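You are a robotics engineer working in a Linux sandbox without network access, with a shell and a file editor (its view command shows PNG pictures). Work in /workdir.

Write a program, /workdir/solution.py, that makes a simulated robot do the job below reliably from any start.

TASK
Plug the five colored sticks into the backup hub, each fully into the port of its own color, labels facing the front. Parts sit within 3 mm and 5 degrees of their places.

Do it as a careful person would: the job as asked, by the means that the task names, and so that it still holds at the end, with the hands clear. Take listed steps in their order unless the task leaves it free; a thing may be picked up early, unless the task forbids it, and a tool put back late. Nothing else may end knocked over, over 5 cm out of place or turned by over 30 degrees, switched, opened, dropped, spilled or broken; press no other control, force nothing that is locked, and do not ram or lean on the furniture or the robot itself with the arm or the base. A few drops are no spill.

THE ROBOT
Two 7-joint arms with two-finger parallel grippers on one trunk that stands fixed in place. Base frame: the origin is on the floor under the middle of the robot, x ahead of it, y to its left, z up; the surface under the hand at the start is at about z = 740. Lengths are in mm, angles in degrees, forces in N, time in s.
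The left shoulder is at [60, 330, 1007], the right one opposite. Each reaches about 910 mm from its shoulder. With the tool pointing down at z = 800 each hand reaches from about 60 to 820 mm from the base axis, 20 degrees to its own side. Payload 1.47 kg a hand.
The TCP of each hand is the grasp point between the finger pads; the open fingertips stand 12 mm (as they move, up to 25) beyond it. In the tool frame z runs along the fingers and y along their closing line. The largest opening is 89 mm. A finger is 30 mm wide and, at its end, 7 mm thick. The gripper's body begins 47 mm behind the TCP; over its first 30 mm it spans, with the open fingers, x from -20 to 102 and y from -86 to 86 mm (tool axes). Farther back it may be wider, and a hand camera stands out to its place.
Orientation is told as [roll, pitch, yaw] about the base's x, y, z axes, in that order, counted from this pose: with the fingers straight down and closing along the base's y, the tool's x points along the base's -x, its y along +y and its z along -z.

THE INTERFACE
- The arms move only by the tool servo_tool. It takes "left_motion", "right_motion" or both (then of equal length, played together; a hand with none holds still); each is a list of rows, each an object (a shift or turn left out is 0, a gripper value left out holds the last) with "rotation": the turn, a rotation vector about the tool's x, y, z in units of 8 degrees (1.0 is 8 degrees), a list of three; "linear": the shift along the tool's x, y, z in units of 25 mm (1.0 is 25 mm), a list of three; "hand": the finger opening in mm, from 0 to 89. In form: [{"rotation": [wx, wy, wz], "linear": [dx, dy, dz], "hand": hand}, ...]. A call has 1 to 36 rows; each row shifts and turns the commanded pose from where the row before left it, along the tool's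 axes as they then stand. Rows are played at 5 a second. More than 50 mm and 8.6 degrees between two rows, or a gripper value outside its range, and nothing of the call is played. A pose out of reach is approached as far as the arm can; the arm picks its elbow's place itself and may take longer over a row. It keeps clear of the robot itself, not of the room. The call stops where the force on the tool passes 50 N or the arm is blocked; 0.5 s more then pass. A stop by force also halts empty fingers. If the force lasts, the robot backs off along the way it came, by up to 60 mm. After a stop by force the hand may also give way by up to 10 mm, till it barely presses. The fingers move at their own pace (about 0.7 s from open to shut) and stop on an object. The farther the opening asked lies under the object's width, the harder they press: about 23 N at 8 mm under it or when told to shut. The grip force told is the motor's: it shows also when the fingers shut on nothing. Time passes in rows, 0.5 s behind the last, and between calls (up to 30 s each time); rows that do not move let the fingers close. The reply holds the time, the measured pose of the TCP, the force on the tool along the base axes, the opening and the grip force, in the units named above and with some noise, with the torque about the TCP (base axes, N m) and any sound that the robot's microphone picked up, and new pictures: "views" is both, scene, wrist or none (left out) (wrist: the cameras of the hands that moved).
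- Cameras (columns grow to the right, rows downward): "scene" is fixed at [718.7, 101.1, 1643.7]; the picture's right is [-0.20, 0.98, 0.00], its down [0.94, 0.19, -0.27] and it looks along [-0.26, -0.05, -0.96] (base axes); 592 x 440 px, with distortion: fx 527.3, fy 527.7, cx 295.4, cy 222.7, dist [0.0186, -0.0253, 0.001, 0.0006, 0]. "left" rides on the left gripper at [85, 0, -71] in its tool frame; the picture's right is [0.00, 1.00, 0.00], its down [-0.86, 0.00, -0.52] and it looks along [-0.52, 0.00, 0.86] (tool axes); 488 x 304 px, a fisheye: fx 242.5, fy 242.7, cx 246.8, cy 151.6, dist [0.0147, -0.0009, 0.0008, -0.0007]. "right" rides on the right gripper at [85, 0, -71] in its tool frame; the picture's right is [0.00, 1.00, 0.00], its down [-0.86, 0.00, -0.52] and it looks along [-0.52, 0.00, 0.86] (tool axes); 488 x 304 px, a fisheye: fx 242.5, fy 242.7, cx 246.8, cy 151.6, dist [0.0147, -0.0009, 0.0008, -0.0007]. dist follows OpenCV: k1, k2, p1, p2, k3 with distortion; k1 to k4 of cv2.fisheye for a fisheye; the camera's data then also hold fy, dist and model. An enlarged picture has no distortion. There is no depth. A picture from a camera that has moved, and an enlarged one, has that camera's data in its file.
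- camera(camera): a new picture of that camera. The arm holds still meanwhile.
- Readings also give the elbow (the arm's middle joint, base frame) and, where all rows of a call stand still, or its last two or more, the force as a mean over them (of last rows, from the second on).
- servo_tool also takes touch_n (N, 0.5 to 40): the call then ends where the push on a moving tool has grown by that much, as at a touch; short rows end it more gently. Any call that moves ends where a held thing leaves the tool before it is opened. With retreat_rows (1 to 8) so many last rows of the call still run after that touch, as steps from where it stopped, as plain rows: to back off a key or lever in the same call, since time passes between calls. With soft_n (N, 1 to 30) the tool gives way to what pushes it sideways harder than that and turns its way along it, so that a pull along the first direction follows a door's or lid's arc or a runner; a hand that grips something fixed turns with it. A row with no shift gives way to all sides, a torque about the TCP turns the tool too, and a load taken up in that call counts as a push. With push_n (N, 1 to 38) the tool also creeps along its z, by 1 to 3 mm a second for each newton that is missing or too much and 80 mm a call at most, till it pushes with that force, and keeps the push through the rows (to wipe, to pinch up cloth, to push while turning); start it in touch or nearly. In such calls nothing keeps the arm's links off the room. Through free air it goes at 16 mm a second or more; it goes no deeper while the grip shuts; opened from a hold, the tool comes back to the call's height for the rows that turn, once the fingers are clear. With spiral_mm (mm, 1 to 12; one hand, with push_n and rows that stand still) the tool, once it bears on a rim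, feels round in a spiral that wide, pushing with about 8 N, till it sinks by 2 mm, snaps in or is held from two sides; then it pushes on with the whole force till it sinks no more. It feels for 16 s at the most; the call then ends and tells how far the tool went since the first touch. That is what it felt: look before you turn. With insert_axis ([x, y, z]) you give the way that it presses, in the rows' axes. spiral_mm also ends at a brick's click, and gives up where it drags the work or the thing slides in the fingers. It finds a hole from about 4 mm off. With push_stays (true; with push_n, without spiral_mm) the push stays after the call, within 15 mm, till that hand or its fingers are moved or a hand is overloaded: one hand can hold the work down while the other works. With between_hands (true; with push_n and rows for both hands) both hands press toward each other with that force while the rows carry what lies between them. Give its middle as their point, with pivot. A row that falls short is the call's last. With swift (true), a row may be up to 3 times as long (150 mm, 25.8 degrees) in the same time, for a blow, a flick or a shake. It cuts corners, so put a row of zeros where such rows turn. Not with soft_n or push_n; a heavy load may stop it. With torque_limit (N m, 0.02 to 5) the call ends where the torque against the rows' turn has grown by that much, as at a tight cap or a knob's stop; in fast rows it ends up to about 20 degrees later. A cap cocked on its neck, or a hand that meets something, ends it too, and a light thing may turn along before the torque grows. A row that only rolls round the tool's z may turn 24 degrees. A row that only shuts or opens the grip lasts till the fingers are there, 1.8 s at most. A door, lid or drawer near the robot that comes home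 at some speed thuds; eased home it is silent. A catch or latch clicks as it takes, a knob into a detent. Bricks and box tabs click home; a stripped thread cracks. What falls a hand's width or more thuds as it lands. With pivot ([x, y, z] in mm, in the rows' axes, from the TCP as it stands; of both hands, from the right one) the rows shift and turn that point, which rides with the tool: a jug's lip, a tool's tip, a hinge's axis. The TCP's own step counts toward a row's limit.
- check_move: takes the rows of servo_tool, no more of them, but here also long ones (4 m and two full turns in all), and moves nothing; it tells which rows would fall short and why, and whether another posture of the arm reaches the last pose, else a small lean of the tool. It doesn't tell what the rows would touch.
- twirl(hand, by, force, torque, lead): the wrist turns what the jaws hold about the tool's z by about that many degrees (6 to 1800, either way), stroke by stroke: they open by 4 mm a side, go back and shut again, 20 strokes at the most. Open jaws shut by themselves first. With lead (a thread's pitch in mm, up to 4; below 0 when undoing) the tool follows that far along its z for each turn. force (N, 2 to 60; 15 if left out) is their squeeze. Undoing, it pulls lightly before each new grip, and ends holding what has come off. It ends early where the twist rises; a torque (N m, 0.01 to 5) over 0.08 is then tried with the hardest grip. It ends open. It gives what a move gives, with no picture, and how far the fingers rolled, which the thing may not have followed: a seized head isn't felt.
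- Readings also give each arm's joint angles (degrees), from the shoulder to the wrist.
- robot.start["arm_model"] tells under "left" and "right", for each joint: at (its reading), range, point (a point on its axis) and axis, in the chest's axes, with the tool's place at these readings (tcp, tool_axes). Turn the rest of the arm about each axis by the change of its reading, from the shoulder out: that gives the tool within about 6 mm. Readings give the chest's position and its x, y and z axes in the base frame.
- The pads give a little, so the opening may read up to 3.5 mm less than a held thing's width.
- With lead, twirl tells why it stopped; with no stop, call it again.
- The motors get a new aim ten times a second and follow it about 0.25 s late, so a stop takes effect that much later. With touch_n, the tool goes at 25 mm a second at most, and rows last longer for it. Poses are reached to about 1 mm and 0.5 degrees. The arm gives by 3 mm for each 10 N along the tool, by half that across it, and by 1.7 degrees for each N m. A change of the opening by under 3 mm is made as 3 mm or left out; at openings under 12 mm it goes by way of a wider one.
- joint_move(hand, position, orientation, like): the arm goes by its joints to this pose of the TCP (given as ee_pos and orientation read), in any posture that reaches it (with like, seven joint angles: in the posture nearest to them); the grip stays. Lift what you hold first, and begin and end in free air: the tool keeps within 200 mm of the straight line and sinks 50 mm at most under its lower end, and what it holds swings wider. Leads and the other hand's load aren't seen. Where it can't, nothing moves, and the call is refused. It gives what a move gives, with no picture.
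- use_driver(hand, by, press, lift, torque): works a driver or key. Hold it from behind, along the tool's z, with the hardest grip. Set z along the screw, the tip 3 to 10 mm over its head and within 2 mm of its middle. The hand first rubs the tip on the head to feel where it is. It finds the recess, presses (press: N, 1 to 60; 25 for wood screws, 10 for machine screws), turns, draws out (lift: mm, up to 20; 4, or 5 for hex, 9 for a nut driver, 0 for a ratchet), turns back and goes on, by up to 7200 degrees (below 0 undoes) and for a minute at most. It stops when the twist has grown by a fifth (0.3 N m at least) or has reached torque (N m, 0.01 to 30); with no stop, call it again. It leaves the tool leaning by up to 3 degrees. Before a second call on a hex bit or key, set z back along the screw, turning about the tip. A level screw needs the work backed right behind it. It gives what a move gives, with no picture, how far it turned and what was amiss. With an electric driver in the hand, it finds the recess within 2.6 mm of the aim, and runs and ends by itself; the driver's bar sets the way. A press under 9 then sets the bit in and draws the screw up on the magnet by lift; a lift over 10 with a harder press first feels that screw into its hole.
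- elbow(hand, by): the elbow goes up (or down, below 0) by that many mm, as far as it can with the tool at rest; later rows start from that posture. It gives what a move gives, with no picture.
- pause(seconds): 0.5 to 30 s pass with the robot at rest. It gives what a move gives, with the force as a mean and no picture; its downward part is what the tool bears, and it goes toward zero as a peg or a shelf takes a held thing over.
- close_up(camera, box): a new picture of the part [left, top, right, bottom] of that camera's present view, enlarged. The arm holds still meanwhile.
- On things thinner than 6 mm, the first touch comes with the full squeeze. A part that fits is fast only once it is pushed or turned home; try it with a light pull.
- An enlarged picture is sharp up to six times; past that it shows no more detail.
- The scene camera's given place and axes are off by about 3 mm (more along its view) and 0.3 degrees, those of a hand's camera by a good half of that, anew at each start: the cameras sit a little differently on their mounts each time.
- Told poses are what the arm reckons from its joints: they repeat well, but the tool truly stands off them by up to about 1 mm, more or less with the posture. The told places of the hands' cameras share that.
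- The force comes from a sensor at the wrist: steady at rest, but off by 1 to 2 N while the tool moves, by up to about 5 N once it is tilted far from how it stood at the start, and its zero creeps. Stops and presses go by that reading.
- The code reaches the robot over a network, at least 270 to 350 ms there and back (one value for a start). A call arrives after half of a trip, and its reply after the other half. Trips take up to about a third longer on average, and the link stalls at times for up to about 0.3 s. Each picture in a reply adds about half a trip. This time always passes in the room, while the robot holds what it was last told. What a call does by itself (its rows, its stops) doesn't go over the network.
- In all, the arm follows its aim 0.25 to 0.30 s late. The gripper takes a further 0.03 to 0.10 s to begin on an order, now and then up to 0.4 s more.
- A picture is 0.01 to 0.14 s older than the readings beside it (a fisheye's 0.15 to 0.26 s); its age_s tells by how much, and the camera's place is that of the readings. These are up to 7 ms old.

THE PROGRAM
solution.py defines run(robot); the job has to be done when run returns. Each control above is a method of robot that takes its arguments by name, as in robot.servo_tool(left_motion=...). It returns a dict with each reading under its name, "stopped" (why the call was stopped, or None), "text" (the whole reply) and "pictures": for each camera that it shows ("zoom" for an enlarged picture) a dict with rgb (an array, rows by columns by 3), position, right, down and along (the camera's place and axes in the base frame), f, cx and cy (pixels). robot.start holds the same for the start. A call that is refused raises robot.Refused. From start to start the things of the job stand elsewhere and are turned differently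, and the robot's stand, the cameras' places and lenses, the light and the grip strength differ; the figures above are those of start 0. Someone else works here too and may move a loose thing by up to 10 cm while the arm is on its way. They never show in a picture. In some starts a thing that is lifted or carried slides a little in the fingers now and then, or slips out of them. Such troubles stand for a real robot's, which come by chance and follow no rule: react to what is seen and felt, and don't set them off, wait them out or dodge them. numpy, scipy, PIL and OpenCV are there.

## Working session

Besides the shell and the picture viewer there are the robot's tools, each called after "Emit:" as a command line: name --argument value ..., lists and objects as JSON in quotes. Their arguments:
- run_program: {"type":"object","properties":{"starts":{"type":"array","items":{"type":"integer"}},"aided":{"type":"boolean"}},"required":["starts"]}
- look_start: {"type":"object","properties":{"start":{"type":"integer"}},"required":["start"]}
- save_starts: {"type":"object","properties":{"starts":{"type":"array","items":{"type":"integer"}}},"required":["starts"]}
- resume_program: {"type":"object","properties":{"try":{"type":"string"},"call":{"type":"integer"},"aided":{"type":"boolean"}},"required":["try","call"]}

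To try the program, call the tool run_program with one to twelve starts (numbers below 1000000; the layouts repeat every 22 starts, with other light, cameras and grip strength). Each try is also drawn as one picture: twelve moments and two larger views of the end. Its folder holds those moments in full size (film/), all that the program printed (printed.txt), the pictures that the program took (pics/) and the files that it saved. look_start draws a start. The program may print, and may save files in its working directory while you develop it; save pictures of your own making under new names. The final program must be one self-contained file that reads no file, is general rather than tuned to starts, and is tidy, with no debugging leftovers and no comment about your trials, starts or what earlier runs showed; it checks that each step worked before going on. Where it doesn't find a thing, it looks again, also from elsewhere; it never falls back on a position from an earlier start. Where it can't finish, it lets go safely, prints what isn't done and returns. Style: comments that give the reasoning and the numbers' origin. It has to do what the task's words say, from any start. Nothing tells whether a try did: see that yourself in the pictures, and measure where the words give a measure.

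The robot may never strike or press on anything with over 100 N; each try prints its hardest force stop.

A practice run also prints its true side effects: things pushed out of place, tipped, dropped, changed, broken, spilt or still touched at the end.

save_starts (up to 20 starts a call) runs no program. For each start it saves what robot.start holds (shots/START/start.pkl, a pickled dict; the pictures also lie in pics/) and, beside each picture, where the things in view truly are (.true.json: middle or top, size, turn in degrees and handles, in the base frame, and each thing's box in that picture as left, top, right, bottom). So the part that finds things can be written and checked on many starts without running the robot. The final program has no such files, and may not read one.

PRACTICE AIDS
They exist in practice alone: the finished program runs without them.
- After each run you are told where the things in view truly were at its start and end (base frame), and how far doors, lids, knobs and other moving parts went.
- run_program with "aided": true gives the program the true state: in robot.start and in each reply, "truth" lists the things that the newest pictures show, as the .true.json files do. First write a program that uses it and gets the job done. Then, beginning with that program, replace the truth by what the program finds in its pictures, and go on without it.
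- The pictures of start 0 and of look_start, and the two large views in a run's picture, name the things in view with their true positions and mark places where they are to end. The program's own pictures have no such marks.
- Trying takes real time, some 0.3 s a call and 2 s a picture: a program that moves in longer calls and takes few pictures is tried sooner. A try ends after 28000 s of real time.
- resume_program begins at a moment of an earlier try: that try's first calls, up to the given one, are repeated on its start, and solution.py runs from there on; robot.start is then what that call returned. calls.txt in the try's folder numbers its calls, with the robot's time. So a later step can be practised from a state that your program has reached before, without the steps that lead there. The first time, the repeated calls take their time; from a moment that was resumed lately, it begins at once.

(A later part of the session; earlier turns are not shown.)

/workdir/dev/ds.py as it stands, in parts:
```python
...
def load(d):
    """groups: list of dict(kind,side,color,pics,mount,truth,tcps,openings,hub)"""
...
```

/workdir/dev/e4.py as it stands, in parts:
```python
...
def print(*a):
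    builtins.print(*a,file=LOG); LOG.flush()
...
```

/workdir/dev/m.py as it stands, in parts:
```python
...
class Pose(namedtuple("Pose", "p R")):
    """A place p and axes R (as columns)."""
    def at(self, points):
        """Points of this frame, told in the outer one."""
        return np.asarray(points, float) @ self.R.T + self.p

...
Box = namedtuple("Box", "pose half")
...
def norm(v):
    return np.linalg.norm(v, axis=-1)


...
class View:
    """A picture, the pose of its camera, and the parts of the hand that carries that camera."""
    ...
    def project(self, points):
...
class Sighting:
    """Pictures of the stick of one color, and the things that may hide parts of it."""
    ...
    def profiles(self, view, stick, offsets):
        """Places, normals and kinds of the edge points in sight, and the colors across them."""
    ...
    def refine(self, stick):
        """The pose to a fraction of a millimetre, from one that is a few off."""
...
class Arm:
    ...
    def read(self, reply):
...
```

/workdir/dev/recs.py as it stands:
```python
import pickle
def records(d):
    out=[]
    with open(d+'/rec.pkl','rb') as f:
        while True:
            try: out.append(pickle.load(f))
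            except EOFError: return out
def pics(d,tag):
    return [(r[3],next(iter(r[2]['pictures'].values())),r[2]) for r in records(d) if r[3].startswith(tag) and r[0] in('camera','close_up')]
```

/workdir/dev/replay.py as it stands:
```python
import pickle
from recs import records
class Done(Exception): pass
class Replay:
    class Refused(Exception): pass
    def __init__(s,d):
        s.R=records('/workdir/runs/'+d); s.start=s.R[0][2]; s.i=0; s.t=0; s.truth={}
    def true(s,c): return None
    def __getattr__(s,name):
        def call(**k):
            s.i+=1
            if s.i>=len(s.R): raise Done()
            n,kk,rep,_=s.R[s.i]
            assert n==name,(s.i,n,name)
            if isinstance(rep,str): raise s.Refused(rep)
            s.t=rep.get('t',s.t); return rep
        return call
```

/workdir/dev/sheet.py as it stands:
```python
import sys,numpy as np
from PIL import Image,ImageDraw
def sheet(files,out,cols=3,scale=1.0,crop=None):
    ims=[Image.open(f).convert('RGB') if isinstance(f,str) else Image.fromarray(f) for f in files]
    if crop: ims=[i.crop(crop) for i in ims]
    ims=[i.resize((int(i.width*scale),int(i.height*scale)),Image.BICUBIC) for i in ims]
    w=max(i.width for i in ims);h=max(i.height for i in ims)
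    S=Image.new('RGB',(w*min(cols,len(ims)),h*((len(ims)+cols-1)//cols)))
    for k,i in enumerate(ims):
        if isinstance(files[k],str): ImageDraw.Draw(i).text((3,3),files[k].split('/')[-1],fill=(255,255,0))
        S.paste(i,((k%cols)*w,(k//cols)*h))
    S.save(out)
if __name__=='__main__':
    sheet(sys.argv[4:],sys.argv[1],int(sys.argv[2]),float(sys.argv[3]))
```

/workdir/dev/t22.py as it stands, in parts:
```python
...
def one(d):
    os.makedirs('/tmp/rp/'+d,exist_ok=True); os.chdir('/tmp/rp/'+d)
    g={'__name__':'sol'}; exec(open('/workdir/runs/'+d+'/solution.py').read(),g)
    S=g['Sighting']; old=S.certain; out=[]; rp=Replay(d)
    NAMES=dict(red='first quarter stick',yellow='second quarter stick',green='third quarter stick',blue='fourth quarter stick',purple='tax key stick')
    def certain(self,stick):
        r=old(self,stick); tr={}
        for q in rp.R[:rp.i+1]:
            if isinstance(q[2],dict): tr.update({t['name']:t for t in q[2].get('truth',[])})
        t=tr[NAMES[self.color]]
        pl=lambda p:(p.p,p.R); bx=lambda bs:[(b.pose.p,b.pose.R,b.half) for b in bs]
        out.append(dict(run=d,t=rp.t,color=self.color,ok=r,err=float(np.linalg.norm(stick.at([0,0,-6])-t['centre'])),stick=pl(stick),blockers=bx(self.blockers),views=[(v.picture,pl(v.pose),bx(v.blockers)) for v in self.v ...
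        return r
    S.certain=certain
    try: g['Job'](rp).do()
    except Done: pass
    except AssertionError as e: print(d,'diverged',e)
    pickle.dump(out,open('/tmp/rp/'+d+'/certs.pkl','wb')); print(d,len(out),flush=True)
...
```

```bash
cd /workdir; grep -v "certain\|block\|located" runs/018_start3/log.txt | grep -A22 "plan blue" | cut -c1-200 | head -40; echo ==== 7;  grep -v "certain\|block\|located" runs/018_start7/log.txt | grep -B6 -A14 "no grip" | cut -c1-200; echo ==== 26; grep -v "certain\|block\|located" runs/018_start26/log.txt | grep -B6 -A14 "did not get" | cut -c1-200; cd dev; python3 dig.py 018 | cut -c1-200
```

```text
plan blue direct left w 12/22 tcp [ 0.  0. 16.] z [ 0.31 -0.   -0.95] span 601 t 237.4
  inspect left blue [731.77  11.09 781.26] d [-0.65 -0.97 -0.1 ] [-0.81 -0.21 -0.02] truth ([732.0, 12.0, 781.0], -3.0, 0)
  grip left err [0.48 0.05 0.01] trim [ 0.66 -0.02  0.66] opening 11.9 12.0 [0.3 0.5 0. ]
FORCED 6 13 [610.3, 86.6, 853.5]
    STOP left [610.3  86.6 853.5] 12.9 []
MISHAP The blue stick the left hand did not get to its place t 264.3
  scene blue [array([424.,  11., 764.])] truth ([415.0, 5.0, 750.0], -80.0, 90)
  identify blue [424.  11. 764.] 4 [414.66   4.93 750.29] [-1.   -0.01  0.01] truth ([415.0, 5.0, 750.0], -80.0, 90)
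plan blue pass left w 12/22 tcp [-17.91   0.   -14.  ] z [ 1.  0. -0.] span 400 t 292.9
  inspect left blue [414.41   4.64 750.35] d [-0.26 -0.3  -0.01] [-0.01  0.14 -0.7 ] truth ([415.0, 5.0, 750.0], -80.0, 90)
  grip left err [-0.22  0.07 -0.15] trim [-0.7   0.11  0.05] opening 11.9 12.0 [ 0.3 -0.1 -0.6]
  inspect right blue [390.23   3.62 818.87] d [-0.39 -0.7  -2.49] [-0.47  2.38  0.47] truth ([391.0, 3.0, 819.0], -90.0, 48)
  taking [ 0.  0. 30.] [ 0.1  -0.   -0.99]
  grip right err [-0.02 -0.1   0.22] trim [0.06 1.28 0.02] opening 11.9 12.0 [0.9 0.2 0.3]
FORCED 12 16 [401.0, -330.5, 1001.7]
    STOP right [ 401.  -330.5 1001.7] 0.0 []
MISHAP The blue stick it slipped out of the fingers t 376.2
  scene blue [] truth ([407.0, -369.0, 746.0], -148.0, 90)
MISHAP Looking for the blue stick it slipped out of the fingers t 382.1
MISHAP Looking for the blue stick it slipped out of the fingers t 385.1
MISHAP Looking for the blue stick it slipped out of the fingers t 390.6
MISHAP Looking for the blue stick it slipped out of the fingers t 396.1
  search blue [812.42  51.86 764.  ] 3 []
MISHAP Looking for the blue stick it slipped out of the fingers t 416.1
MISHAP Looking for the blue stick it slipped out of the fingers t 421.6
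  search blue [472.42  51.86 764.  ] 4 []
MISHAP Looking for the blue stick it slipped out of the fingers t 445.1
MISHAP Looking for the blue stick it slipped out of the fingers t 449.4
MISHAP The blue stick it was not found t 449.4
plan purple direct left w 12/22 tcp [ 0.  0. 16.] z [-0.21  0.   -0.98] span 607 t 449.4
  inspect left purple [734.32  53.08 781.73] d [-0.33 -0.92  0.68] [ 0.31  0.21 -0.82] truth ([734.0, 54.0, 781.0], 177.0, 0)
==== 7
plan green lift left w 57/67 tcp [ -4.31 -21.91  -8.16] z [0.71 0.7  0.07] span 533 t 410.8
  inspect left green [737.31   7.94 771.48] d [ 0.44 -0.49  0.67] [  1.93   2.43 168.75] truth ([737.0, 9.0, 770.0], -50.0, 90)
  REPLAN
plan green lift left w 20/30 tcp [ 0.   25.66  0.37] z [ 0.   -0.97  0.26] span 612 t 431.3
  inspect left green [736.61   7.06 768.55] d [-0.84 -0.68 -2.32] [  -2.1    -9.34 -174.26] truth ([737.0, 9.0, 770.0], -50.0, 90)
  REPLAN
MISHAP The green stick no grip gets at it t 450.4
  scene green [array([749.,  13., 764.])] truth ([737.0, 9.0, 770.0], -50.0, 90)
  identify green [749.  13. 764.] 4 [737.49   7.77 771.89] [-0.6 -0.8  0. ] truth ([737.0, 9.0, 770.0], -50.0, 90)
plan green lift left w 57/67 tcp [-17.73 -12.    -6.  ] z [1. 0. 0.] span 526 t 490.5
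  inspect left green [737.35   7.5  771.81] d [-0.22 -0.2   0.18] [ 1.41 -2.33 -0.56] truth ([737.0, 9.0, 770.0], -50.0, 90)
  grip left err [-0.13 -0.29  0.15] trim [-0.15 -0.28 -0.8 ] opening 57.1 57.0 [ 0.2 -1.9  0.8]
  scene green [array([369.,   7., 764.])] truth ([369.0, 0.0, 746.0], 2.0, 90)
  identify green [369.   7. 764.] 4 [369.12  -0.19 745.88] [-0.02 -1.    0.02] truth ([369.0, 0.0, 746.0], 2.0, 90)
plan green pass left w 20/30 tcp [  0.   -21.69 -14.  ] z [0. 1. 0.] span 382 t 559.9
  inspect left green [369.15  -0.09 746.24] d [0.1  0.1  0.21] [-0.38  0.68 -0.38] truth ([369.0, 0.0, 746.0], 2.0, 90)
  grip left err [ 0.52 -0.29 -0.21] trim [ 0.6  -1.79  1.59] opening 20.0 20.0 [-0.1 -0.4  0.3]
  inspect right green [389.68   4.31 818.94] d [-0.28 -0.69 -0.4 ] [ 0.29 -0.42 -0.7 ] truth ([390.0, 5.0, 819.0], 180.0, 45)
  taking [ 0.  0. 30.] [-0.1   0.   -0.99]
  grip right err [-0.61 -0.11 -0.17] trim [0.28 0.43 0.37] opening 11.9 12.0 [-1.9 -1.2 -2.4]
  port green marks 2 d [-0.18 -0.09  0.  ] err 0.06 tint 0.74 from [ -1.04 -10.1    1.19]
==== 26
  inspect left red [583.79 -37.83 793.12] d [-0.07 -0.65  0.12] [-0.5   0.05 -1.05] truth ([584.0, -38.0, 794.0], -90.0, 0)
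plan yellow direct right w 12/22 tcp [ 0.  0. 16.] z [-0.21  0.   -0.98] span 593 t 194.5
  inspect right yellow [728.23 -78.21 781.05] d [-0.64 -1.18 -0.87] [ 0.25  0.2  -0.6 ] truth ([728.0, -78.0, 781.0], 179.0, 0)
  grip right err [-0.11  0.22 -0.49] trim [-0.24 -0.06  0.36] opening 12.1 12.0 [-0.2  0.2  0.3]
FORCED 14 17 [584.2, -3.1, 857.0]
    STOP right [584.2  -3.1 857. ] 12.1 []
MISHAP The yellow stick the right hand did not get to its place t 225.3
  scene yellow [array([390.,   1., 764.]), array([732.,  93., 764.])] truth ([395.0, 0.0, 750.0], 147.0, 90)
    short left (np.float64(3.5382295517858573), np.float64(0.27073736760679623))
  identify yellow [390.   1. 764.] 4 [394.45   0.24 750.01] [ 1.  0. -0.] truth ([395.0, 0.0, 750.0], 147.0, 90)
plan yellow pass left w 12/22 tcp [ 17.91   0.   -14.  ] z [-1.  0. -0.] span 388 t 255.3
  inspect left yellow [394.22   0.1  749.52] d [-0.22 -0.08 -0.47] [0.53 0.   0.43] truth ([395.0, 0.0, 750.0], 147.0, 90)
  grip left err [ 0.27 -0.11  0.23] trim [-0.77  0.2  -1.37] opening 12.1 12.0 [-0.5  0.   0.5]
  inspect right yellow [390.     3.7  823.03] d [-1.31 -0.62  1.17] [-0.15  0.08 -0.81] truth ([391.0, 4.0, 823.0], 90.0, 45)
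  taking [ 0.  0. 30.] [ 0.1  -0.   -0.99]
  grip right err [-0.41  0.04 -0.16] trim [0. 0. 0.] opening 12.1 12.0 [ 1.9  0.2 -0.2]
  port yellow marks 2 d [ 0.12 -0.08  0.  ] err 0.02 tint 0.51 from [-0.67 10.26 -0.81]
    fingers yellow slid -0.6 n 15 mean 0.67
  touch err [-0.49  0.35 -0.31] [-0.19  1.05] depth -0.1
    pressed 10.0 [584.8   8.5 840.5] [-2.6 -1.7 10.4] False
  feel depth 0.1 [ 0.9 -0.3  2.2]
018_start22 STOP right [717.6 -70.2 877.2] 0.0 []
018_start22 STOP left [668.5 122.9 875.2] 0.0 []
018_start22 REPLAN
018_start22 REFUSED joint_move it found no way there; nothing moved
018_start23 STOP right [658.8   9.  874.3] 0.0 []
018_start23 STOP left [435.1  31.  850.1] 0.0 []
018_start24 STOP left [560.2 -15.6 875.7] 0.0 []
018_start24 STOP left [609.7 114.1 876. ] 0.0 []
018_start24 STOP left [522.7 121.2 828.6] 0.0 []
018_start26 STOP left [706.9  69.9 877.6] 0.0 []
018_start26 STOP right [584.2  -3.1 857. ] 12.1 []
018_start26 STOP left [584.4  50.7 875.3] 0.0 []
018_start27 STOP left [584.2  11.9 877.2] 0.0 []
018_start27 STOP left [680.7 129.4 848.2] 0.0 []
018_start28 STOP right [ 547.1 -101.6  855. ] 0.0 []
018_start28 STOP right [444.3 -54.5 856.3] 0.0 []
018_start28 STOP left [402.   23.6 821.4] 0.0 []
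018_start3 STOP left [610.3  86.6 853.5] 12.9 []
018_start3 STOP right [ 401.  -330.5 1001.7] 0.0 []
018_start30 STOP right [655.7 -31.1 877.2] 0.0 []
018_start30 STOP left [667.6  65.4 875.9] 0.0 []
018_start30 STOP left [582.   -9.6 876.5] 0.0 []
018_start30 REPLAN
018_start31 STOP right [ 596.9 -150.1  855.7] 0.0 []
018_start32 STOP right [595.7   8.3 876.6] 0.0 []
018_start32 STOP right [393.8 -44.4 822.5] 0.0 []
018_start32 STOP left [486.9  42.  863.9] 0.0 []
018_start33 STOP right [582.7  78.4 856.5] 0.0 []
018_start7 STOP right [ 596.7 -168.4  877.3] 0.0 []
018_start7 STOP right [ 562.5 -127.6  840.7] 0.0 []
018_start7 STOP right [676.3 -35.  877.4] 0.0 []
018_start7 REPLAN
018_start7 REPLAN
018_start7 REPLAN
018_start7 REPLAN
block hub          n  68  min 0.54 (018_22) p5 0.57 med 0.62 p95 0.66 max 0.71 (018_31)
block rack         n  68  min 0.89 (018_23) p5 0.90 med 0.91 p95 0.93 max 0.93 (018_3)
cal marks          n  72  min 3.00 (018_26) p5 4.00 med 5.50 p95 10.00 max 10.00 (018_22)
mount err          n  24  min 0.08 (018_24) p5 0.08 med 0.14 p95 0.17 max 0.19 (018_23)
rack score         n  12  min 0.85 (018_28) p5 0.86 med 0.88 p95 0.89 max 0.89 (018_22)
slots min          n  12  min 0.44 (018_26) p5 0.45 med 0.51 p95 0.61 max 0.61 (018_24)
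slots other        n  12  min 0.08 (018_22) p5 0.09 med 0.14 p95 0.21 max 0.24 (018_31)
tags min           n  12  min 0.09 (018_26) p5 0.22 med 0.55 p95 0.68 max 0.69 (018_3)
tags other         n  12  min 0.00 (018_22) p5 0.00 med 0.00 p95 0.00 max 0.00 (018_22)
inspect d          n 187  min 0.12 (018_31) p5 0.26 med 0.74 p95 2.13 max 5.49 (018_26)
inspect dz         n 187  min -2.49 (018_3) p5 -0.69 med 0.10 p95 1.16 max 4.57 (018_26)
inspect rot        n 187  min 0.06 (018_30) p5 0.24 med 0.66 p95 3.87 max 178.86 (018_7)
cert n             n 287  min 72.00 (018_28) p5 88.00 med 112.00 p95 212.70 max 274.00 (018_23)
cert sup           n 287  min 0.48 (018_30) p5 0.55 med 0.76 p95 0.88 max 0.96 (018_33)
cert col           n 287  min 0.39 (018_28) p5 0.45 med 0.87 p95 0.97 max 1.00 (018_31)
flip lead          n 287  min 0.00 (018_7) p5 8.00 med 22.00 p95 42.00 max 57.00 (018_30)
port marks         n  60  min 1.00 (018_24) p5 1.95 med 2.00 p95 2.00 max 2.00 (018_22)
port d             n  60  min 0.09 (018_23) p5 0.20 med 0.89 p95 1.64 max 3.35 (018_31)
port err           n  60  min 0.00 (018_24) p5 0.00 med 0.05 p95 0.08 max 0.13 (018_30)
port tint          n  60  min 0.51 (018_26) p5 0.72 med 0.79 p95 0.87 max 0.88 (018_27)
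slide              n  64  min -0.90 (018_26) p5 -0.68 med -0.05 p95 0.77 max 1.90 (018_33)
slide sup          n  64  min 0.41 (018_28) p5 0.47 med 0.64 p95 0.85 max 0.87 (018_26)
snap force         n  59  min 20.00 (018_22) p5 20.00 med 20.00 p95 20.00 max 25.00 (018_26)
seat depth         n  62  min 9.00 (018_26) p5 10.51 med 11.30 p95 11.70 max 12.10 (018_30)
seat x             n  62  min -0.70 (018_30) p5 -0.31 med 0.34 p95 3.58 max 46.44 (018_26)
seat y             n  62  min -2.01 (018_26) p5 -1.11 med -0.33 p95 0.24 max 0.40 (018_26)
snapped            n  62  min 0.00 (018_26) p5 1.00 med 1.00 p95 1.00 max 1.00 (018_22)
located dist hub   n  54  min 0.10 (018_26) p5 0.17 med 0.90 p95 2.07 max 3.10 (018_30)
located angle      n  81  min 0.00 (018_22) p5 0.00 med 0.10 p95 0.60 max 0.70 (018_22)
located dist rack  n  27  min 0.10 (018_22) p5 0.10 med 0.10 p95 4.90 max 4.90 (018_26)
over z             n  60  min -1.48 (018_32) p5 -0.32 med 0.44 p95 1.05 max 2.45 (018_26)
over xy            n  60  min 0.16 (018_24) p5 0.29 med 0.88 p95 1.68 max 2.10 (018_28)
spiral             n   4  min 0.56 (018_31) p5 0.72 med 3.33 p95 9.89 max 10.74 (018_26)
```

```bash
cd /workdir; grep -v "certain\|block" runs/018_start26/log.txt | sed -n '/port yellow/,$p' | cut -c1-190; echo === 22; grep -v "certain\|block\|located" runs/018_start22/log.txt | grep -B7 -A6 REFUSED | cut -c1-190
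```

```text
  port yellow marks 2 d [ 0.12 -0.08  0.  ] err 0.02 tint 0.51 from [-0.67 10.26 -0.81]
    fingers yellow slid -0.6 n 15 mean 0.67
  touch err [-0.49  0.35 -0.31] [-0.19  1.05] depth -0.1
    pressed 10.0 [584.8   8.5 840.5] [-2.6 -1.7 10.4] False
  feel depth 0.1 [ 0.9 -0.3  2.2]
    fingers yellow slid -0.5 n 15 mean 0.69
    STOP right [585.1   6.  829.5] 12.1 ['stopped in row 5 (right hand): it sank and bears again, or is held from two sides; the commanded pose is now the measured one']
    pressed 20.0 [585.1   6.  829.5] [0.7 1.1 1.2] True
  SPIRAL depth 11.1 [ 1.11 -1.15] [0.7 1.1 1.2] True
  SEAT right yellow depth 11.1 lateral (tool) [ 1.15 -1.11] [0.7 1.1 1.2] True
  inspect right yellow [583.7    6.46 792.39] d [-0.23 -0.27 -0.61] [-0.61 -0.01 -1.75] truth ([584.0, 6.0, 794.0], -90.0, 1)
plan green direct left w 12/22 tcp [ 0.  0. 16.] z [-0.1   0.   -0.99] span 590 t 365.4
  inspect left green [732.6  174.07 781.47] d [ 0.31 -0.66 -0.16] [ 0.4   0.58 -0.29] truth ([732.0, 174.0, 781.0], 179.0, 0)
  grip left err [-0.28  0.11  0.34] trim [-0.26 -0.    0.32] opening 12.1 12.0 [-0.7  0.1  0.6]
FORCED 11 17 [584.4, 50.7, 875.3]
    STOP left [584.4  50.7 875.3] 0.0 []
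MISHAP The green stick it slipped out of the fingers t 396.5
   located hub 1.0 0.2
   located rack 0.2 0.4
  scene green [array([636.,  85., 764.])] truth ([621.0, 81.0, 804.0], -112.0, 0)
  identify green [636.  85. 764.] 4 [620.59  81.38 804.23] [-0.  0.  1.] truth ([621.0, 81.0, 804.0], -112.0, 0)
plan green direct left w 12/22 tcp [ 0.  0. 16.] z [-0.1   0.   -0.99] span 542 t 417.6
  inspect left green [621.18  81.05 804.11] d [ 0.58 -0.36 -0.12] [0.15 0.48 1.19] truth ([621.0, 81.0, 804.0], -112.0, 0)
  grip left err [ 0.26  0.07 -0.26] trim [0.67 0.76 0.16] opening 12.1 12.0 [-0.4 -0.6  0.1]
  port green marks 2 d [ 0.6  -0.75  0.  ] err 0.03 tint 0.69 from [ 0.26 -0.66 -0.19]
    fingers green slid 0.1 n 15 mean 0.45
  touch err [-0.13 -0.51 -0.19] [-0.43 -0.31] depth 2.7
    pressed 10.0 [584.4  49.9 820.8] [-4.6  1.8  9.5] False
  feel depth 6.0 [-0.6 -0.2  0.5]
    pressed 20.0 [584.5  49.9 814.8] [-8.2  3.7 15.4] True
  SEAT left green depth 11.9 lateral (tool) [-0.31 -0.34] [-1.5  0.3  2.3] True
  inspect left green [584.67  49.47 793.04] d [ 0.05 -0.53  0.04] [-0.13  0.15 -0.08] truth ([584.0, 50.0, 794.0], -89.0, 0)
plan blue direct left w 12/22 tcp [ 0.  0. 16.] z [ 0.21 -0.   -0.98] span 623 t 485.2
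  inspect left blue [731.89   8.88 782.03] d [1.36 1.28 0.55] [ 5.46 -3.56 -1.42] truth ([730.0, 6.0, 781.0], -1.0, 0)
  grip left err [0.44 0.41 0.07] trim [0.4  0.6  0.85] opening 12.1 12.0 [-0.5 -1.8 -0.5]
  port blue marks 2 d [-0.28  1.03  0.  ] err 0.04 tint 0.75 from [ 0.37 10.07 -0.62]
    fingers blue slid -0.3 n 15 mean 0.42
  touch err [ 0.16 -0.06  0.38] [0.16 0.14] depth 0.3
    pressed 10.0 [584.5  94.5 826.1] [-4.9  1.4  9.4] False
  feel depth 0.4 [-1.  -0.4  0.8]
    fingers blue slid -0.3 n 15 mean 0.52
    pressed 20.0 [577.5  97.8 826.1] [ 1.6 -2.8  6.9] False
  SPIRAL depth 0.3 [-8.44  6.64] [-1.8 -1.7  2.1] False
  port blue marks 2 d [-1.63 -0.06  0.  ] err 0.06 tint 0.74 from [-0.04 10.44 -0.02]
    fingers blue slid -0.9 n 15 mean 0.48
  touch err [0.59 0.31 0.08] [ 0.79 -0.49] depth 1.0
    pressed 10.0 [583.3  93.7 825.4] [-4.1  2.   9.8] False
  feel depth 1.0 [ 0.  -1.4  1.4]
    fingers blue slid -0.7 n 15 mean 0.53
    STOP left [584.3  89.8 818.7] 12.1 ['stopped in row 5 (left hand): it sank and bears again, or is held from two sides; the commanded pose is now the measured one']
    pressed 20.0 [584.3  89.8 818.7] [-0.5 -0.6  1. ] False
  SPIRAL depth 7.8 [ 1.89 -4.69] [-0.5 -0.6  1. ] False
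    pressed 20.0 [584.7  89.6 818.6] [-9.8  3.9 19.7] False
    pressed 25.0 [584.8  89.4 818.5] [-12.6   5.2  26.4] False
    pressed 30.0 [584.7  89.1 817.5] [-14.8   5.8  30. ] False
  SEAT left blue depth 9.0 lateral (tool) [ 5.23 -2.01] [-1.7 -0.4  0.8] False
  inspect left blue [583.32  92.58 797.59] d [ 1.12 -2.83  4.57] [-2.    4.47 -0.21] truth ([584.0, 92.0, 797.0], -90.0, 5)
plan blue direct left w 12/22 tcp [ 0.  0. 16.] z [ 0.1  -0.   -0.99] span 509 t 585.9
  inspect left blue [583.26  92.57 796.91] d [-0.08 -0.02 -0.68] [ 0.25  0.06 -0.  ] truth ([584.0, 92.0, 797.0], -90.0, 5)
  grip left err [ 0.86  0.27 -0.74] trim [-0.48 -1.19  0.69] opening 12.1 12.0 [ 1.1 -0.7  0.7]
    pressed 20.0 [584.2  89.8 819.4] [-6.   2.9 20.4] False
    pressed 25.0 [584.6  89.8 819.2] [-8.   4.5 25.3] False
    pressed 30.0 [584.6  89.6 817.5] [-9.7  5.2 28.4] False
  SEAT left blue depth 9.7 lateral (tool) [ 4.71 -1.86] [ 2.4 -1.   2.7] False
  inspect left blue [583.05  92.81 796.35] d [ 0.73 -2.53  3.34] [-0.85  3.77 -0.17] truth ([583.0, 92.0, 797.0], -90.0, 4)
plan blue direct left w 12/22 tcp [ 0.  0. 16.] z [ 0.1  -0.   -0.99] span 502 t 621.1
  inspect left blue [582.89  92.7  796.4 ] d [-0.13 -0.1   0.05] [-0.2  -0.16 -0.05] truth ([583.0, 92.0, 797.0], -90.0, 4)
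  grip left err [-0.06 -0.29 -0.66] trim [ 0.73 -0.81  1.41] opening 12.1 12.0 [ 1.  -0.7 -0.1]
    pressed 20.0 [584.1  91.1 818.6] [-7.   4.4 20.2] False
    pressed 25.0 [584.2  91.2 818.3] [-8.   5.5 25.2] False
    pressed 30.0 [584.2  90.6 815.5] [-8.8  6.3 27.9] False
  SEAT left blue depth 11.7 lateral (tool) [ 3.7  -1.46] [2.6 0.7 1.3] False
  inspect left blue [582.76  93.02 795.11] d [ 0.42 -2.23  2.1 ] [-0.67  2.86 -0.14] truth ([583.0, 93.0, 796.0], -90.0, 3)
plan purple direct left w 12/22 tcp [ 0.  0. 16.] z [-0.21  0.   -0.98] span 606 t 655.1
  inspect left purple [730.2   52.82 781.01] d [-0.28  4.04 -0.34] [ 0.66  0.24 -0.63] truth ([730.0, 53.0, 781.0], 179.0, 0)
  grip left err [-0.1  -0.3  -0.42] trim [0.82 0.53 1.02] opening 12.1 12.0 [-0.4  0.1  0.2]
  port purple marks 2 d [ 0.68 -1.05  0.  ] err 0.01 tint 0.76 from [-1.02 -9.36 -0.19]
    fingers purple slid -0.3 n 15 mean 0.79
  touch err [-0.2  -0.51  0.31] [0.1  0.39] depth 4.0
    pressed 10.0 [583.1 138.  820.6] [-3.8  1.2  9.1] False
  feel depth 6.3 [-0.1 -0.3  0.5]
    pressed 20.0 [583.3 137.9 815.1] [-9.   2.8 19. ] True
  SEAT left purple depth 11.8 lateral (tool) [0.19 0.4 ] [-0.6 -0.5  0.5] True
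  inspect left purple [583.4  137.99 792.84] d [ 0.65  0.08 -0.16] [-0.49  0.18 -0.92] truth ([583.0, 138.0, 794.0], -89.0, 0)
   located hub 1.5 0.1
   located rack 4.9 0.4
  over red [ 0.04 -1.69  0.42]
  over yellow [-0.05 -1.19  0.87]
  over green [ 0.16 -1.37  0.42]
  over blue [1.11 0.02 2.45]
  over purple [-0.29 -0.13  0.36]
   located hub 1.5 0.1
   located rack 4.9 0.4
  scene blue [array([591.,  99., 764.])] truth ([583.0, 93.0, 796.0], -90.0, 3)
  identify blue [591.  99. 764.] 4 [583.23  92.17 795.82] [-0.05  0.    1.  ] truth ([583.0, 93.0, 796.0], -90.0, 3)
plan blue direct left w 12/22 tcp [ 0.  0. 16.] z [ 0.1  -0.   -0.99] span 497 t 768.4
  inspect left blue [582.91  93.04 795.43] d [-0.25  0.86 -0.39] [-0.69  0.13 -0.06] truth ([583.0, 93.0, 796.0], -90.0, 3)
  grip left err [0.42 0.26 0.22] trim [ 0.69 -0.24 -0.36] opening 12.1 12.0 [-0.8 -0.2 -0.1]
    pressed 20.0 [583.7  91.1 816.6] [-9.7  5.7 20.9] False
    pressed 25.0 [583.7  91.1 815.1] [-11.4   5.5  25.1] True
  SEAT left blue depth 11.1 lateral (tool) [46.44 -0.64] [-1.3 -0.1  0.2] True
  inspect left blue [582.71  93.4  793.53] d [-0.72 -0.75  0.52] [-0.6   2.43 -1.45] truth ([583.0, 93.0, 794.0], -90.0, 3)
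   located hub 1.5 0.1
   located rack 4.9 0.4
  over red [-0.02 -1.51  0.61]
  over yellow [-0.08 -1.11  1.  ]
  over green [ 0.1  -1.17  0.5 ]
  over blue [0.69 0.19 1.01]
  over purple [-0.59  0.05  0.43]
END [] 865.2
=== 22
  identify green [508.  18. 764.] 4 [501.37  22.65 746.21] [ 0.05 -1.    0.  ] truth ([502.0, 23.0, 746.0], -91.0, 90)
plan green pass left w 20/30 tcp [  0.   -21.69 -14.  ] z [ 0.  1. -0.] span 447 t 448.3
  inspect left green [501.17  22.65 746.22] d [-0.2  -0.02  0.05] [0.39 0.18 2.03] truth ([502.0, 23.0, 746.0], -91.0, 90)
  grip left err [-0.77  0.05  0.08] trim [-0.03  0.05  0.98] opening 20.0 20.0 [-0.1 -0.2  0.3]
    STOP left [390.1  25.4 830.1] 0.0 ['stopped in row 15 (left hand): the held thing left the tool; the commanded pose is now the measured one']
MISHAP The green stick it slipped out of the fingers t 489.7
  scene green [array([409.,  27., 764.])] truth ([404.0, 37.0, 746.0], 175.0, 90)
REFUSED joint_move it found no way there; nothing moved
  identify green [409.  27. 764.] 4 [404.31  37.33 746.52] [ 0.01 -1.    0.01] truth ([404.0, 37.0, 746.0], 175.0, 90)
plan green pass left w 20/30 tcp [  0.   -21.69 -14.  ] z [0. 1. 0.] span 371 t 512.3
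  inspect left green [404.73  37.02 746.08] d [ 0.45 -0.32 -0.5 ] [-0.22 -0.32  0.09] truth ([404.0, 37.0, 746.0], 175.0, 90)
  grip left err [ 0.18 -0.3   0.05] trim [0.48 0.09 1.25] opening 20.0 20.0 [-1.   0.1  0.7]
  inspect right green [387.74   3.23 819.47] d [-2.14 -0.68 -0.16] [ 0.63 -0.17 -0.07] truth ([388.0, 4.0, 819.0], 180.0, 45)
  taking [ 0.  0. 30.] [-0.1   0.   -0.99]
```

```bash
cd /workdir/dev; time OMP_NUM_THREADS=1 OPENBLAS_NUM_THREADS=1 timeout 400 python3 t22.py 018_start26 018_start7 2>&1 | tail -3; cat > t24.py <<'E'
import pickle,glob,numpy as np,sys
from m import *
from sheet import sheet
B=lambda bs:[Box(Pose(p,R),h) for p,R,h in bs]
ims=[]
for run,t0,t1 in zip(sys.argv[1::3],sys.argv[2::3],sys.argv[3::3]):
  for c in pickle.load(open('/tmp/rp/%s/certs.pkl'%run,'rb')):
    if float(t0)<c['t']<float(t1):
        st=Pose(*c['stick']); print(c['t'],c['who'],c['color'],st.R[:,1].round(2),st.R[:,2].round(2))
        for p,q,b in c['views'][:4]:
            v=View(p,Pose(*q),B(b)); im=np.array(p['rgb']).copy()
            s=Sighting([v],c['color'],B(c['blockers']))
            for u in v.project(s.profiles(v,st,np.array([0.]))[0]): cv2.circle(im,(int(u[0]),int(u[1])),2,(255,0,255),-1)
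            ims.append(im)
sheet(ims,'/tmp/a.png',4,1.0)
E
python3 t24.py 018_start26 486 510 018_start7 405 452
```

```text
The green stick: it slipped out of the fingers
The green stick: no grip gets at it
018_start7 30
494.0 inspect blue [0.04 0.99 0.1 ] [-0.06 -0.09  0.99]
410.8 inspect green [-0.04 -0.04 -1.  ] [ 0.77  0.64 -0.05]
431.3 inspect green [-0.07  0.21  0.98] [ 0.78  0.62 -0.08]
450.4 inspect green [ 0.09 -0.07 -0.99] [0.76 0.65 0.02]
real	3m22.023s
user	5m33.757s
sys	0m3.300s
```

View /tmp/a.png

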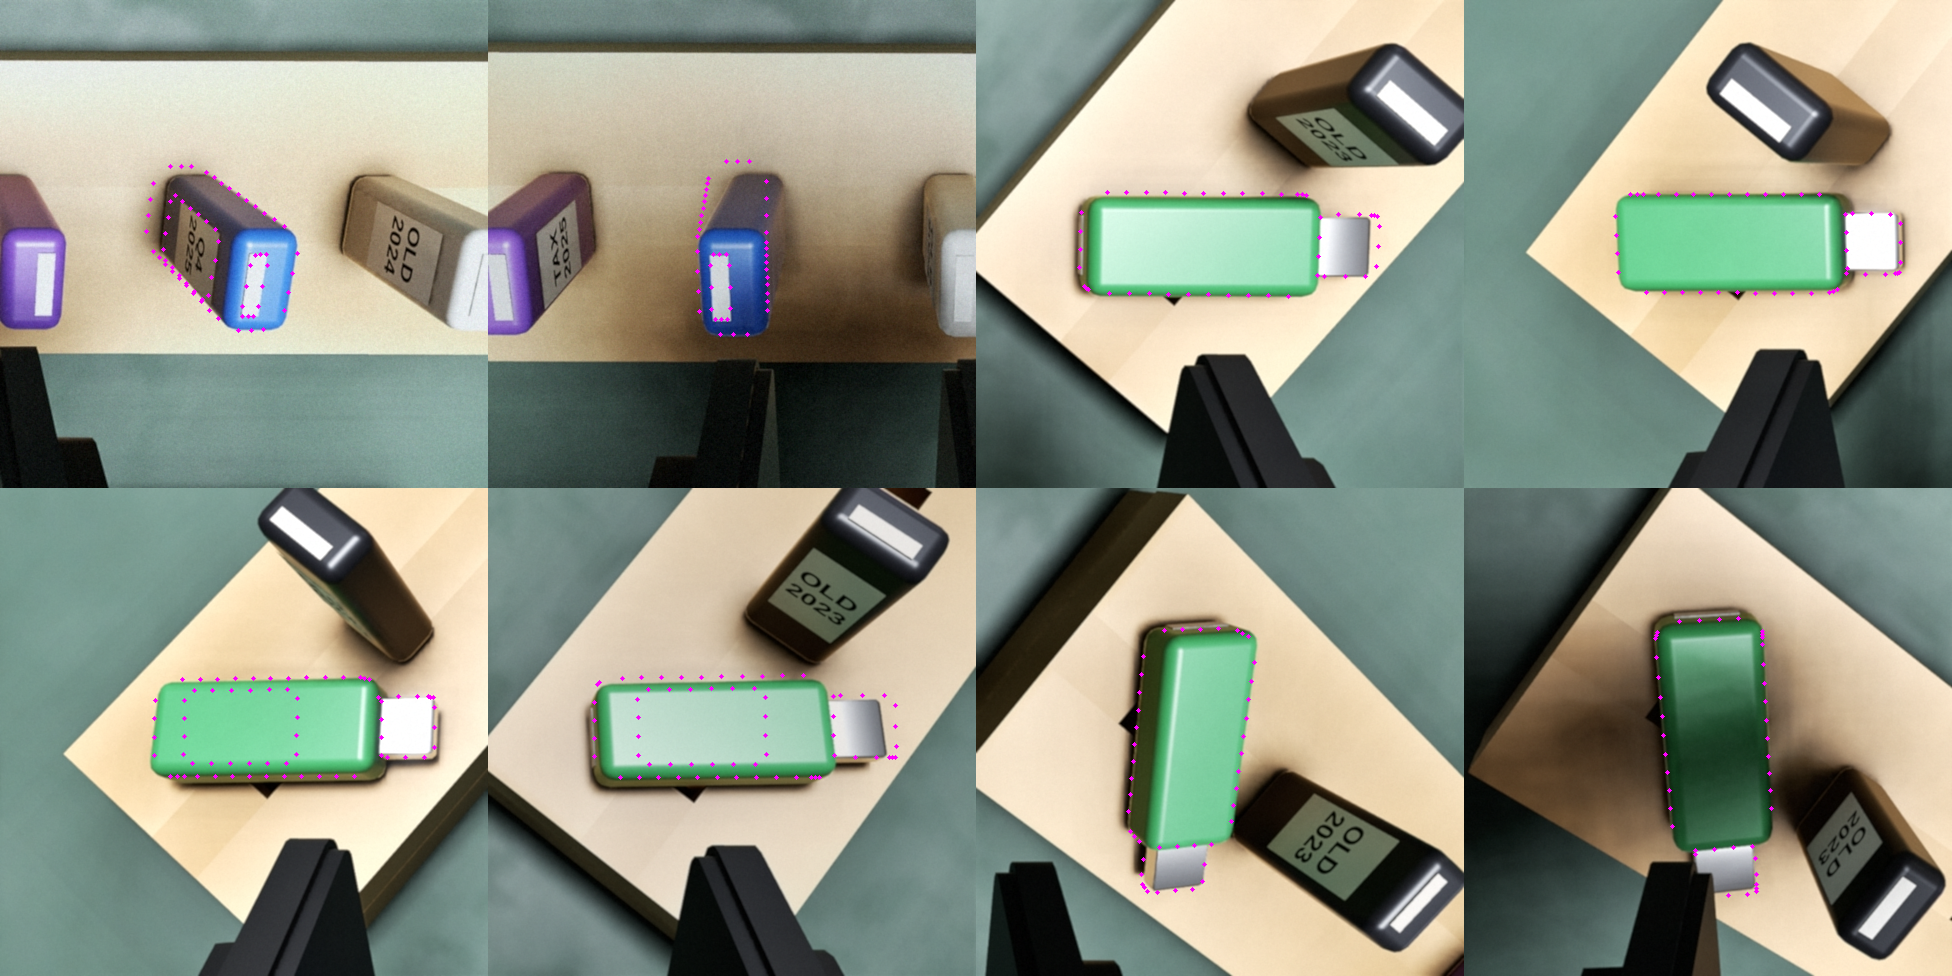

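```bash
cd /workdir/dev; cat t9.py | head -50; echo ----; cat t10.py | head -40; ls /tmp/*.pkl /tmp/rp/*/certs.pkl; ls -la *.pkl 2>/dev/null
```

```text
from tu import *
rng=np.random.default_rng(0); out=[]; T=0;n=0
for p in groups('pre'):
    c=p['color']; t=p['truth'][NAMES[c]]; hub,rack,B=blocks(p)
    if t['tilt']>5: continue
    B+= [Box(upright(o),BODY) for n_,o in p['truth'].items() if n_.endswith('stick') and n_!=NAMES[c] and o['tilt']<5]
    G1=Sighting(views(p),c,B); U=upright(t); ref=G1.fit(U,(3,2,1.5,1)); r=[]
    for k in range(4):
        st=Pose(U.p+rng.normal(0,1,3)*[2,2,1.2],U.R@turn(Z*rng.normal(0,2.5)))
        t0=time.time(); S=G1.refine(st); T+=time.time()-t0;n+=1
        d=apart(S,ref); r.append('%.1f/%.0f'%d+('' if G1.certain(S) else '?'))
    out.append('%d %s %s sc %.0f | %s'%(p['s'],c[:3],U.local(ref.p).round(1),G1.score(ref,0.6),' '.join(r)))
print('\n'.join(out)); print(T/n)
----
from tu import *
import pickle
res=[]
for g in groups('near',STARTS[int(sys.argv[1])::2]):
    c=g['color'];t=g['truth'][NAMES[c]]; hub,rack,B=blocks(g); V=views(g)
    if t['centre'][2]>900: continue
    O=[Box(upright(o),BODY) for n,o in g['truth'].items() if n.endswith('stick') and n!=NAMES[c] and o['tilt']<5]
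    G=Sighting(V,c,B+O); t0=time.time()
    P=G.tinted_places(np.array(t['centre']),45.,2) if len(V)>=2 else []
    if not P: print(g['s'],c,len(V),'NO PLACE',t['centre']); continue
    S=G.recognize(P,[TABLE]+B); cert=G.certain(S)
    print('%s %s %d P%d d %.1f tilt %.0f/%.0f cert %d %.1fs'%(g['s'],c[:3],len(V),len(P),norm(S.at([0,0,-6])-t['centre']),angle_between(S.R[:,2],Z),t['tilt'],cert,time.time()-t0),flush=True)
    res.append((g['s'],c,(S.p,S.R),(hub.p,hub.R),(rack.p,rack.R),g['truth']))
pickle.dump(res,open('fallen%s.pkl'%sys.argv[1],'wb'))
/tmp/rp/016_start3/certs.pkl
/tmp/rp/016_start5/certs.pkl
/tmp/rp/016_start7/certs.pkl
/tmp/rp/016_start9/certs.pkl
/tmp/rp/018_start26/certs.pkl
/tmp/rp/018_start7/certs.pkl
/tmp/scenepairs.pkl
-rw-r--r-- 1 agent agent 35091399 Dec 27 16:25 data_0.pkl
-rw-r--r-- 1 agent agent 35091372 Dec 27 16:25 data_2.pkl
-rw-r--r-- 1 agent agent 23186918 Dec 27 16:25 data_29.pkl
-rw-r--r-- 1 agent agent 34910818 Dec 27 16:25 data_3.pkl
-rw-r--r-- 1 agent agent 34910625 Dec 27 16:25 data_4.pkl
-rw-r--r-- 1 agent agent 34644167 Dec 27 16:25 data_5.pkl
-rw-r--r-- 1 agent agent 32583746 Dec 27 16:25 data_7.pkl
-rw-r--r-- 1 agent agent 30436200 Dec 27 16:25 data_9.pkl
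-rw-r--r-- 1 agent agent    34634 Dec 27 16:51 fallen0.pkl
-rw-r--r-- 1 agent agent    34634 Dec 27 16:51 fallen1.pkl
```

```bash
cd /workdir/dev; python3 - <<'E'
s=open('t22.py').read()
s=s.replace("old=S.certain","old=S.refine").replace("def certain(self,stick):","def refine(self,stick):").replace("S.certain=certain","S.refine=refine").replace("certs.pkl","refines.pkl")
s=s.replace("ok=r,err=float(np.linalg.norm(stick.at([0,0,-6])-t['centre'])),","fit=pl(r),truth=t,")
s=s.replace("    try: g['Job']","    g['print']=lambda *a:None\n    try: g['Job']")
open('t29.py','w').write(s)
E
OMP_NUM_THREADS=1 OPENBLAS_NUM_THREADS=1 nohup python3 t29.py $(ls ../runs | grep '^018') $(ls ../runs | grep '^015') 016_start2 016_start4 016_start5 016_start6 016_start7 016_start9 016_start10 > /tmp/t29.log 2>&1 &
sleep 560; cat /tmp/t29.log
```

```text
018_start23 21
018_start22 27
018_start24 27
018_start26 34
018_start27 21
018_start3 12
018_start28 25
018_start31 18
```

```bash
cd /workdir/dev; cat > t30.py <<'E'
import glob,numpy as np
from recs import records
np.set_printoptions(precision=0,suppress=True,linewidth=220)
for d in sorted(glob.glob('../runs/018*')):
    R=[r for r in records(d) if isinstance(r[2],dict) and 'left_opening' in r[2]]
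    for i,(n,k,r,_) in enumerate(R):
        both=all(r[s+'_finger_force']>10 and r[s+'_opening']>8 for s in('left','right'))
        if both:
            tk='left' if 'left_motion' in k else 'right'
            nxt=[q[0] for q in R[i+1:i+8] if q[0]=='joint_move' and q[1]['hand']==tk]
            print(d[8:],tk,np.array(r[tk+'_ee_pos']),np.array(r[tk+'_orientation']),np.array(r[tk+'_joint angles']),nxt)
E
python3 t30.py
```

```text
018_start22 right [388. -22. 845.] [-45.   4. 175.] [ 28.   0.   8. 147.  94.  30. -46.] []
018_start23 left [390.  23. 844.] [  52.    3. -176.] [ 35.   3.  -5. 147.  99.  41. -55.] []
018_start23 left [391.  19. 846.] [ 45.   0. 180.] [ 48.   3. -16. 144.  83.  38. -39.] []
018_start24 left [390.  21. 846.] [  46.    5. -177.] [ 30.   1.   5. 146.  94.  32. -49.] []
018_start24 right [390. -23. 847.] [-46.   4. 176.] [ 35.   0.  -0. 146.  93.  31. -46.] []
018_start26 right [390. -22. 848.] [  0.  51. -90.] [  64.    4.  -36.  145.   90.   45. -138.] ['joint_move']
018_start27 right [392. -23. 846.] [-45.   4. 176.] [ 22.   1.  13. 146.  92.  31. -45.] []
018_start27 right [389. -16. 840.] [ -47.  -13. -168.] [ -3.  14.  29. 133.  58.  51. -26.] []
018_start28 right [387. -23. 847.] [-45.   1. 174.] [ 44.   0.  -9. 147.  92.  31. -41.] []
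018_start28 left [390.  24. 845.] [ 2. 52. 91.] [122. -47. -95. 152.  28.   5. -99.] ['joint_move']
018_start3 right [390. -23. 843.] [ -0. -41.  91.] [-69. -13. 100. 143.  85.  46.  53.] []
018_start30 left [390.  21. 848.] [  45.    4. -176.] [ 38.   0.  -3. 146.  92.  31. -44.] []
018_start31 left [390.  23. 845.] [ 53.  -3. 175.] [ 35.   7. -10. 141.  82.  51. -46.] []
018_start32 left [391.  20. 848.] [ 0. 51. 89.] [  49.    4.  -21.  144.   88.   45. -137.] []
018_start32 right [389. -21. 847.] [  0. -39.  90.] [ 42.   2.  -7. 143.  73.  33.  61.] []
018_start33 right [392. -24. 848.] [-45.   4. 176.] [ 35.   0.  -0. 146.  92.  32. -46.] []
018_start7 left [389.  16. 841.] [ 46. -12. 166.] [ 30.  12.  -4. 132.  62.  57. -29.] []
018_start7 right [389. -21. 845.] [-45.   4. 175.] [ 81.   1. -46. 146.  94.  32. -46.] ['joint_move']
```

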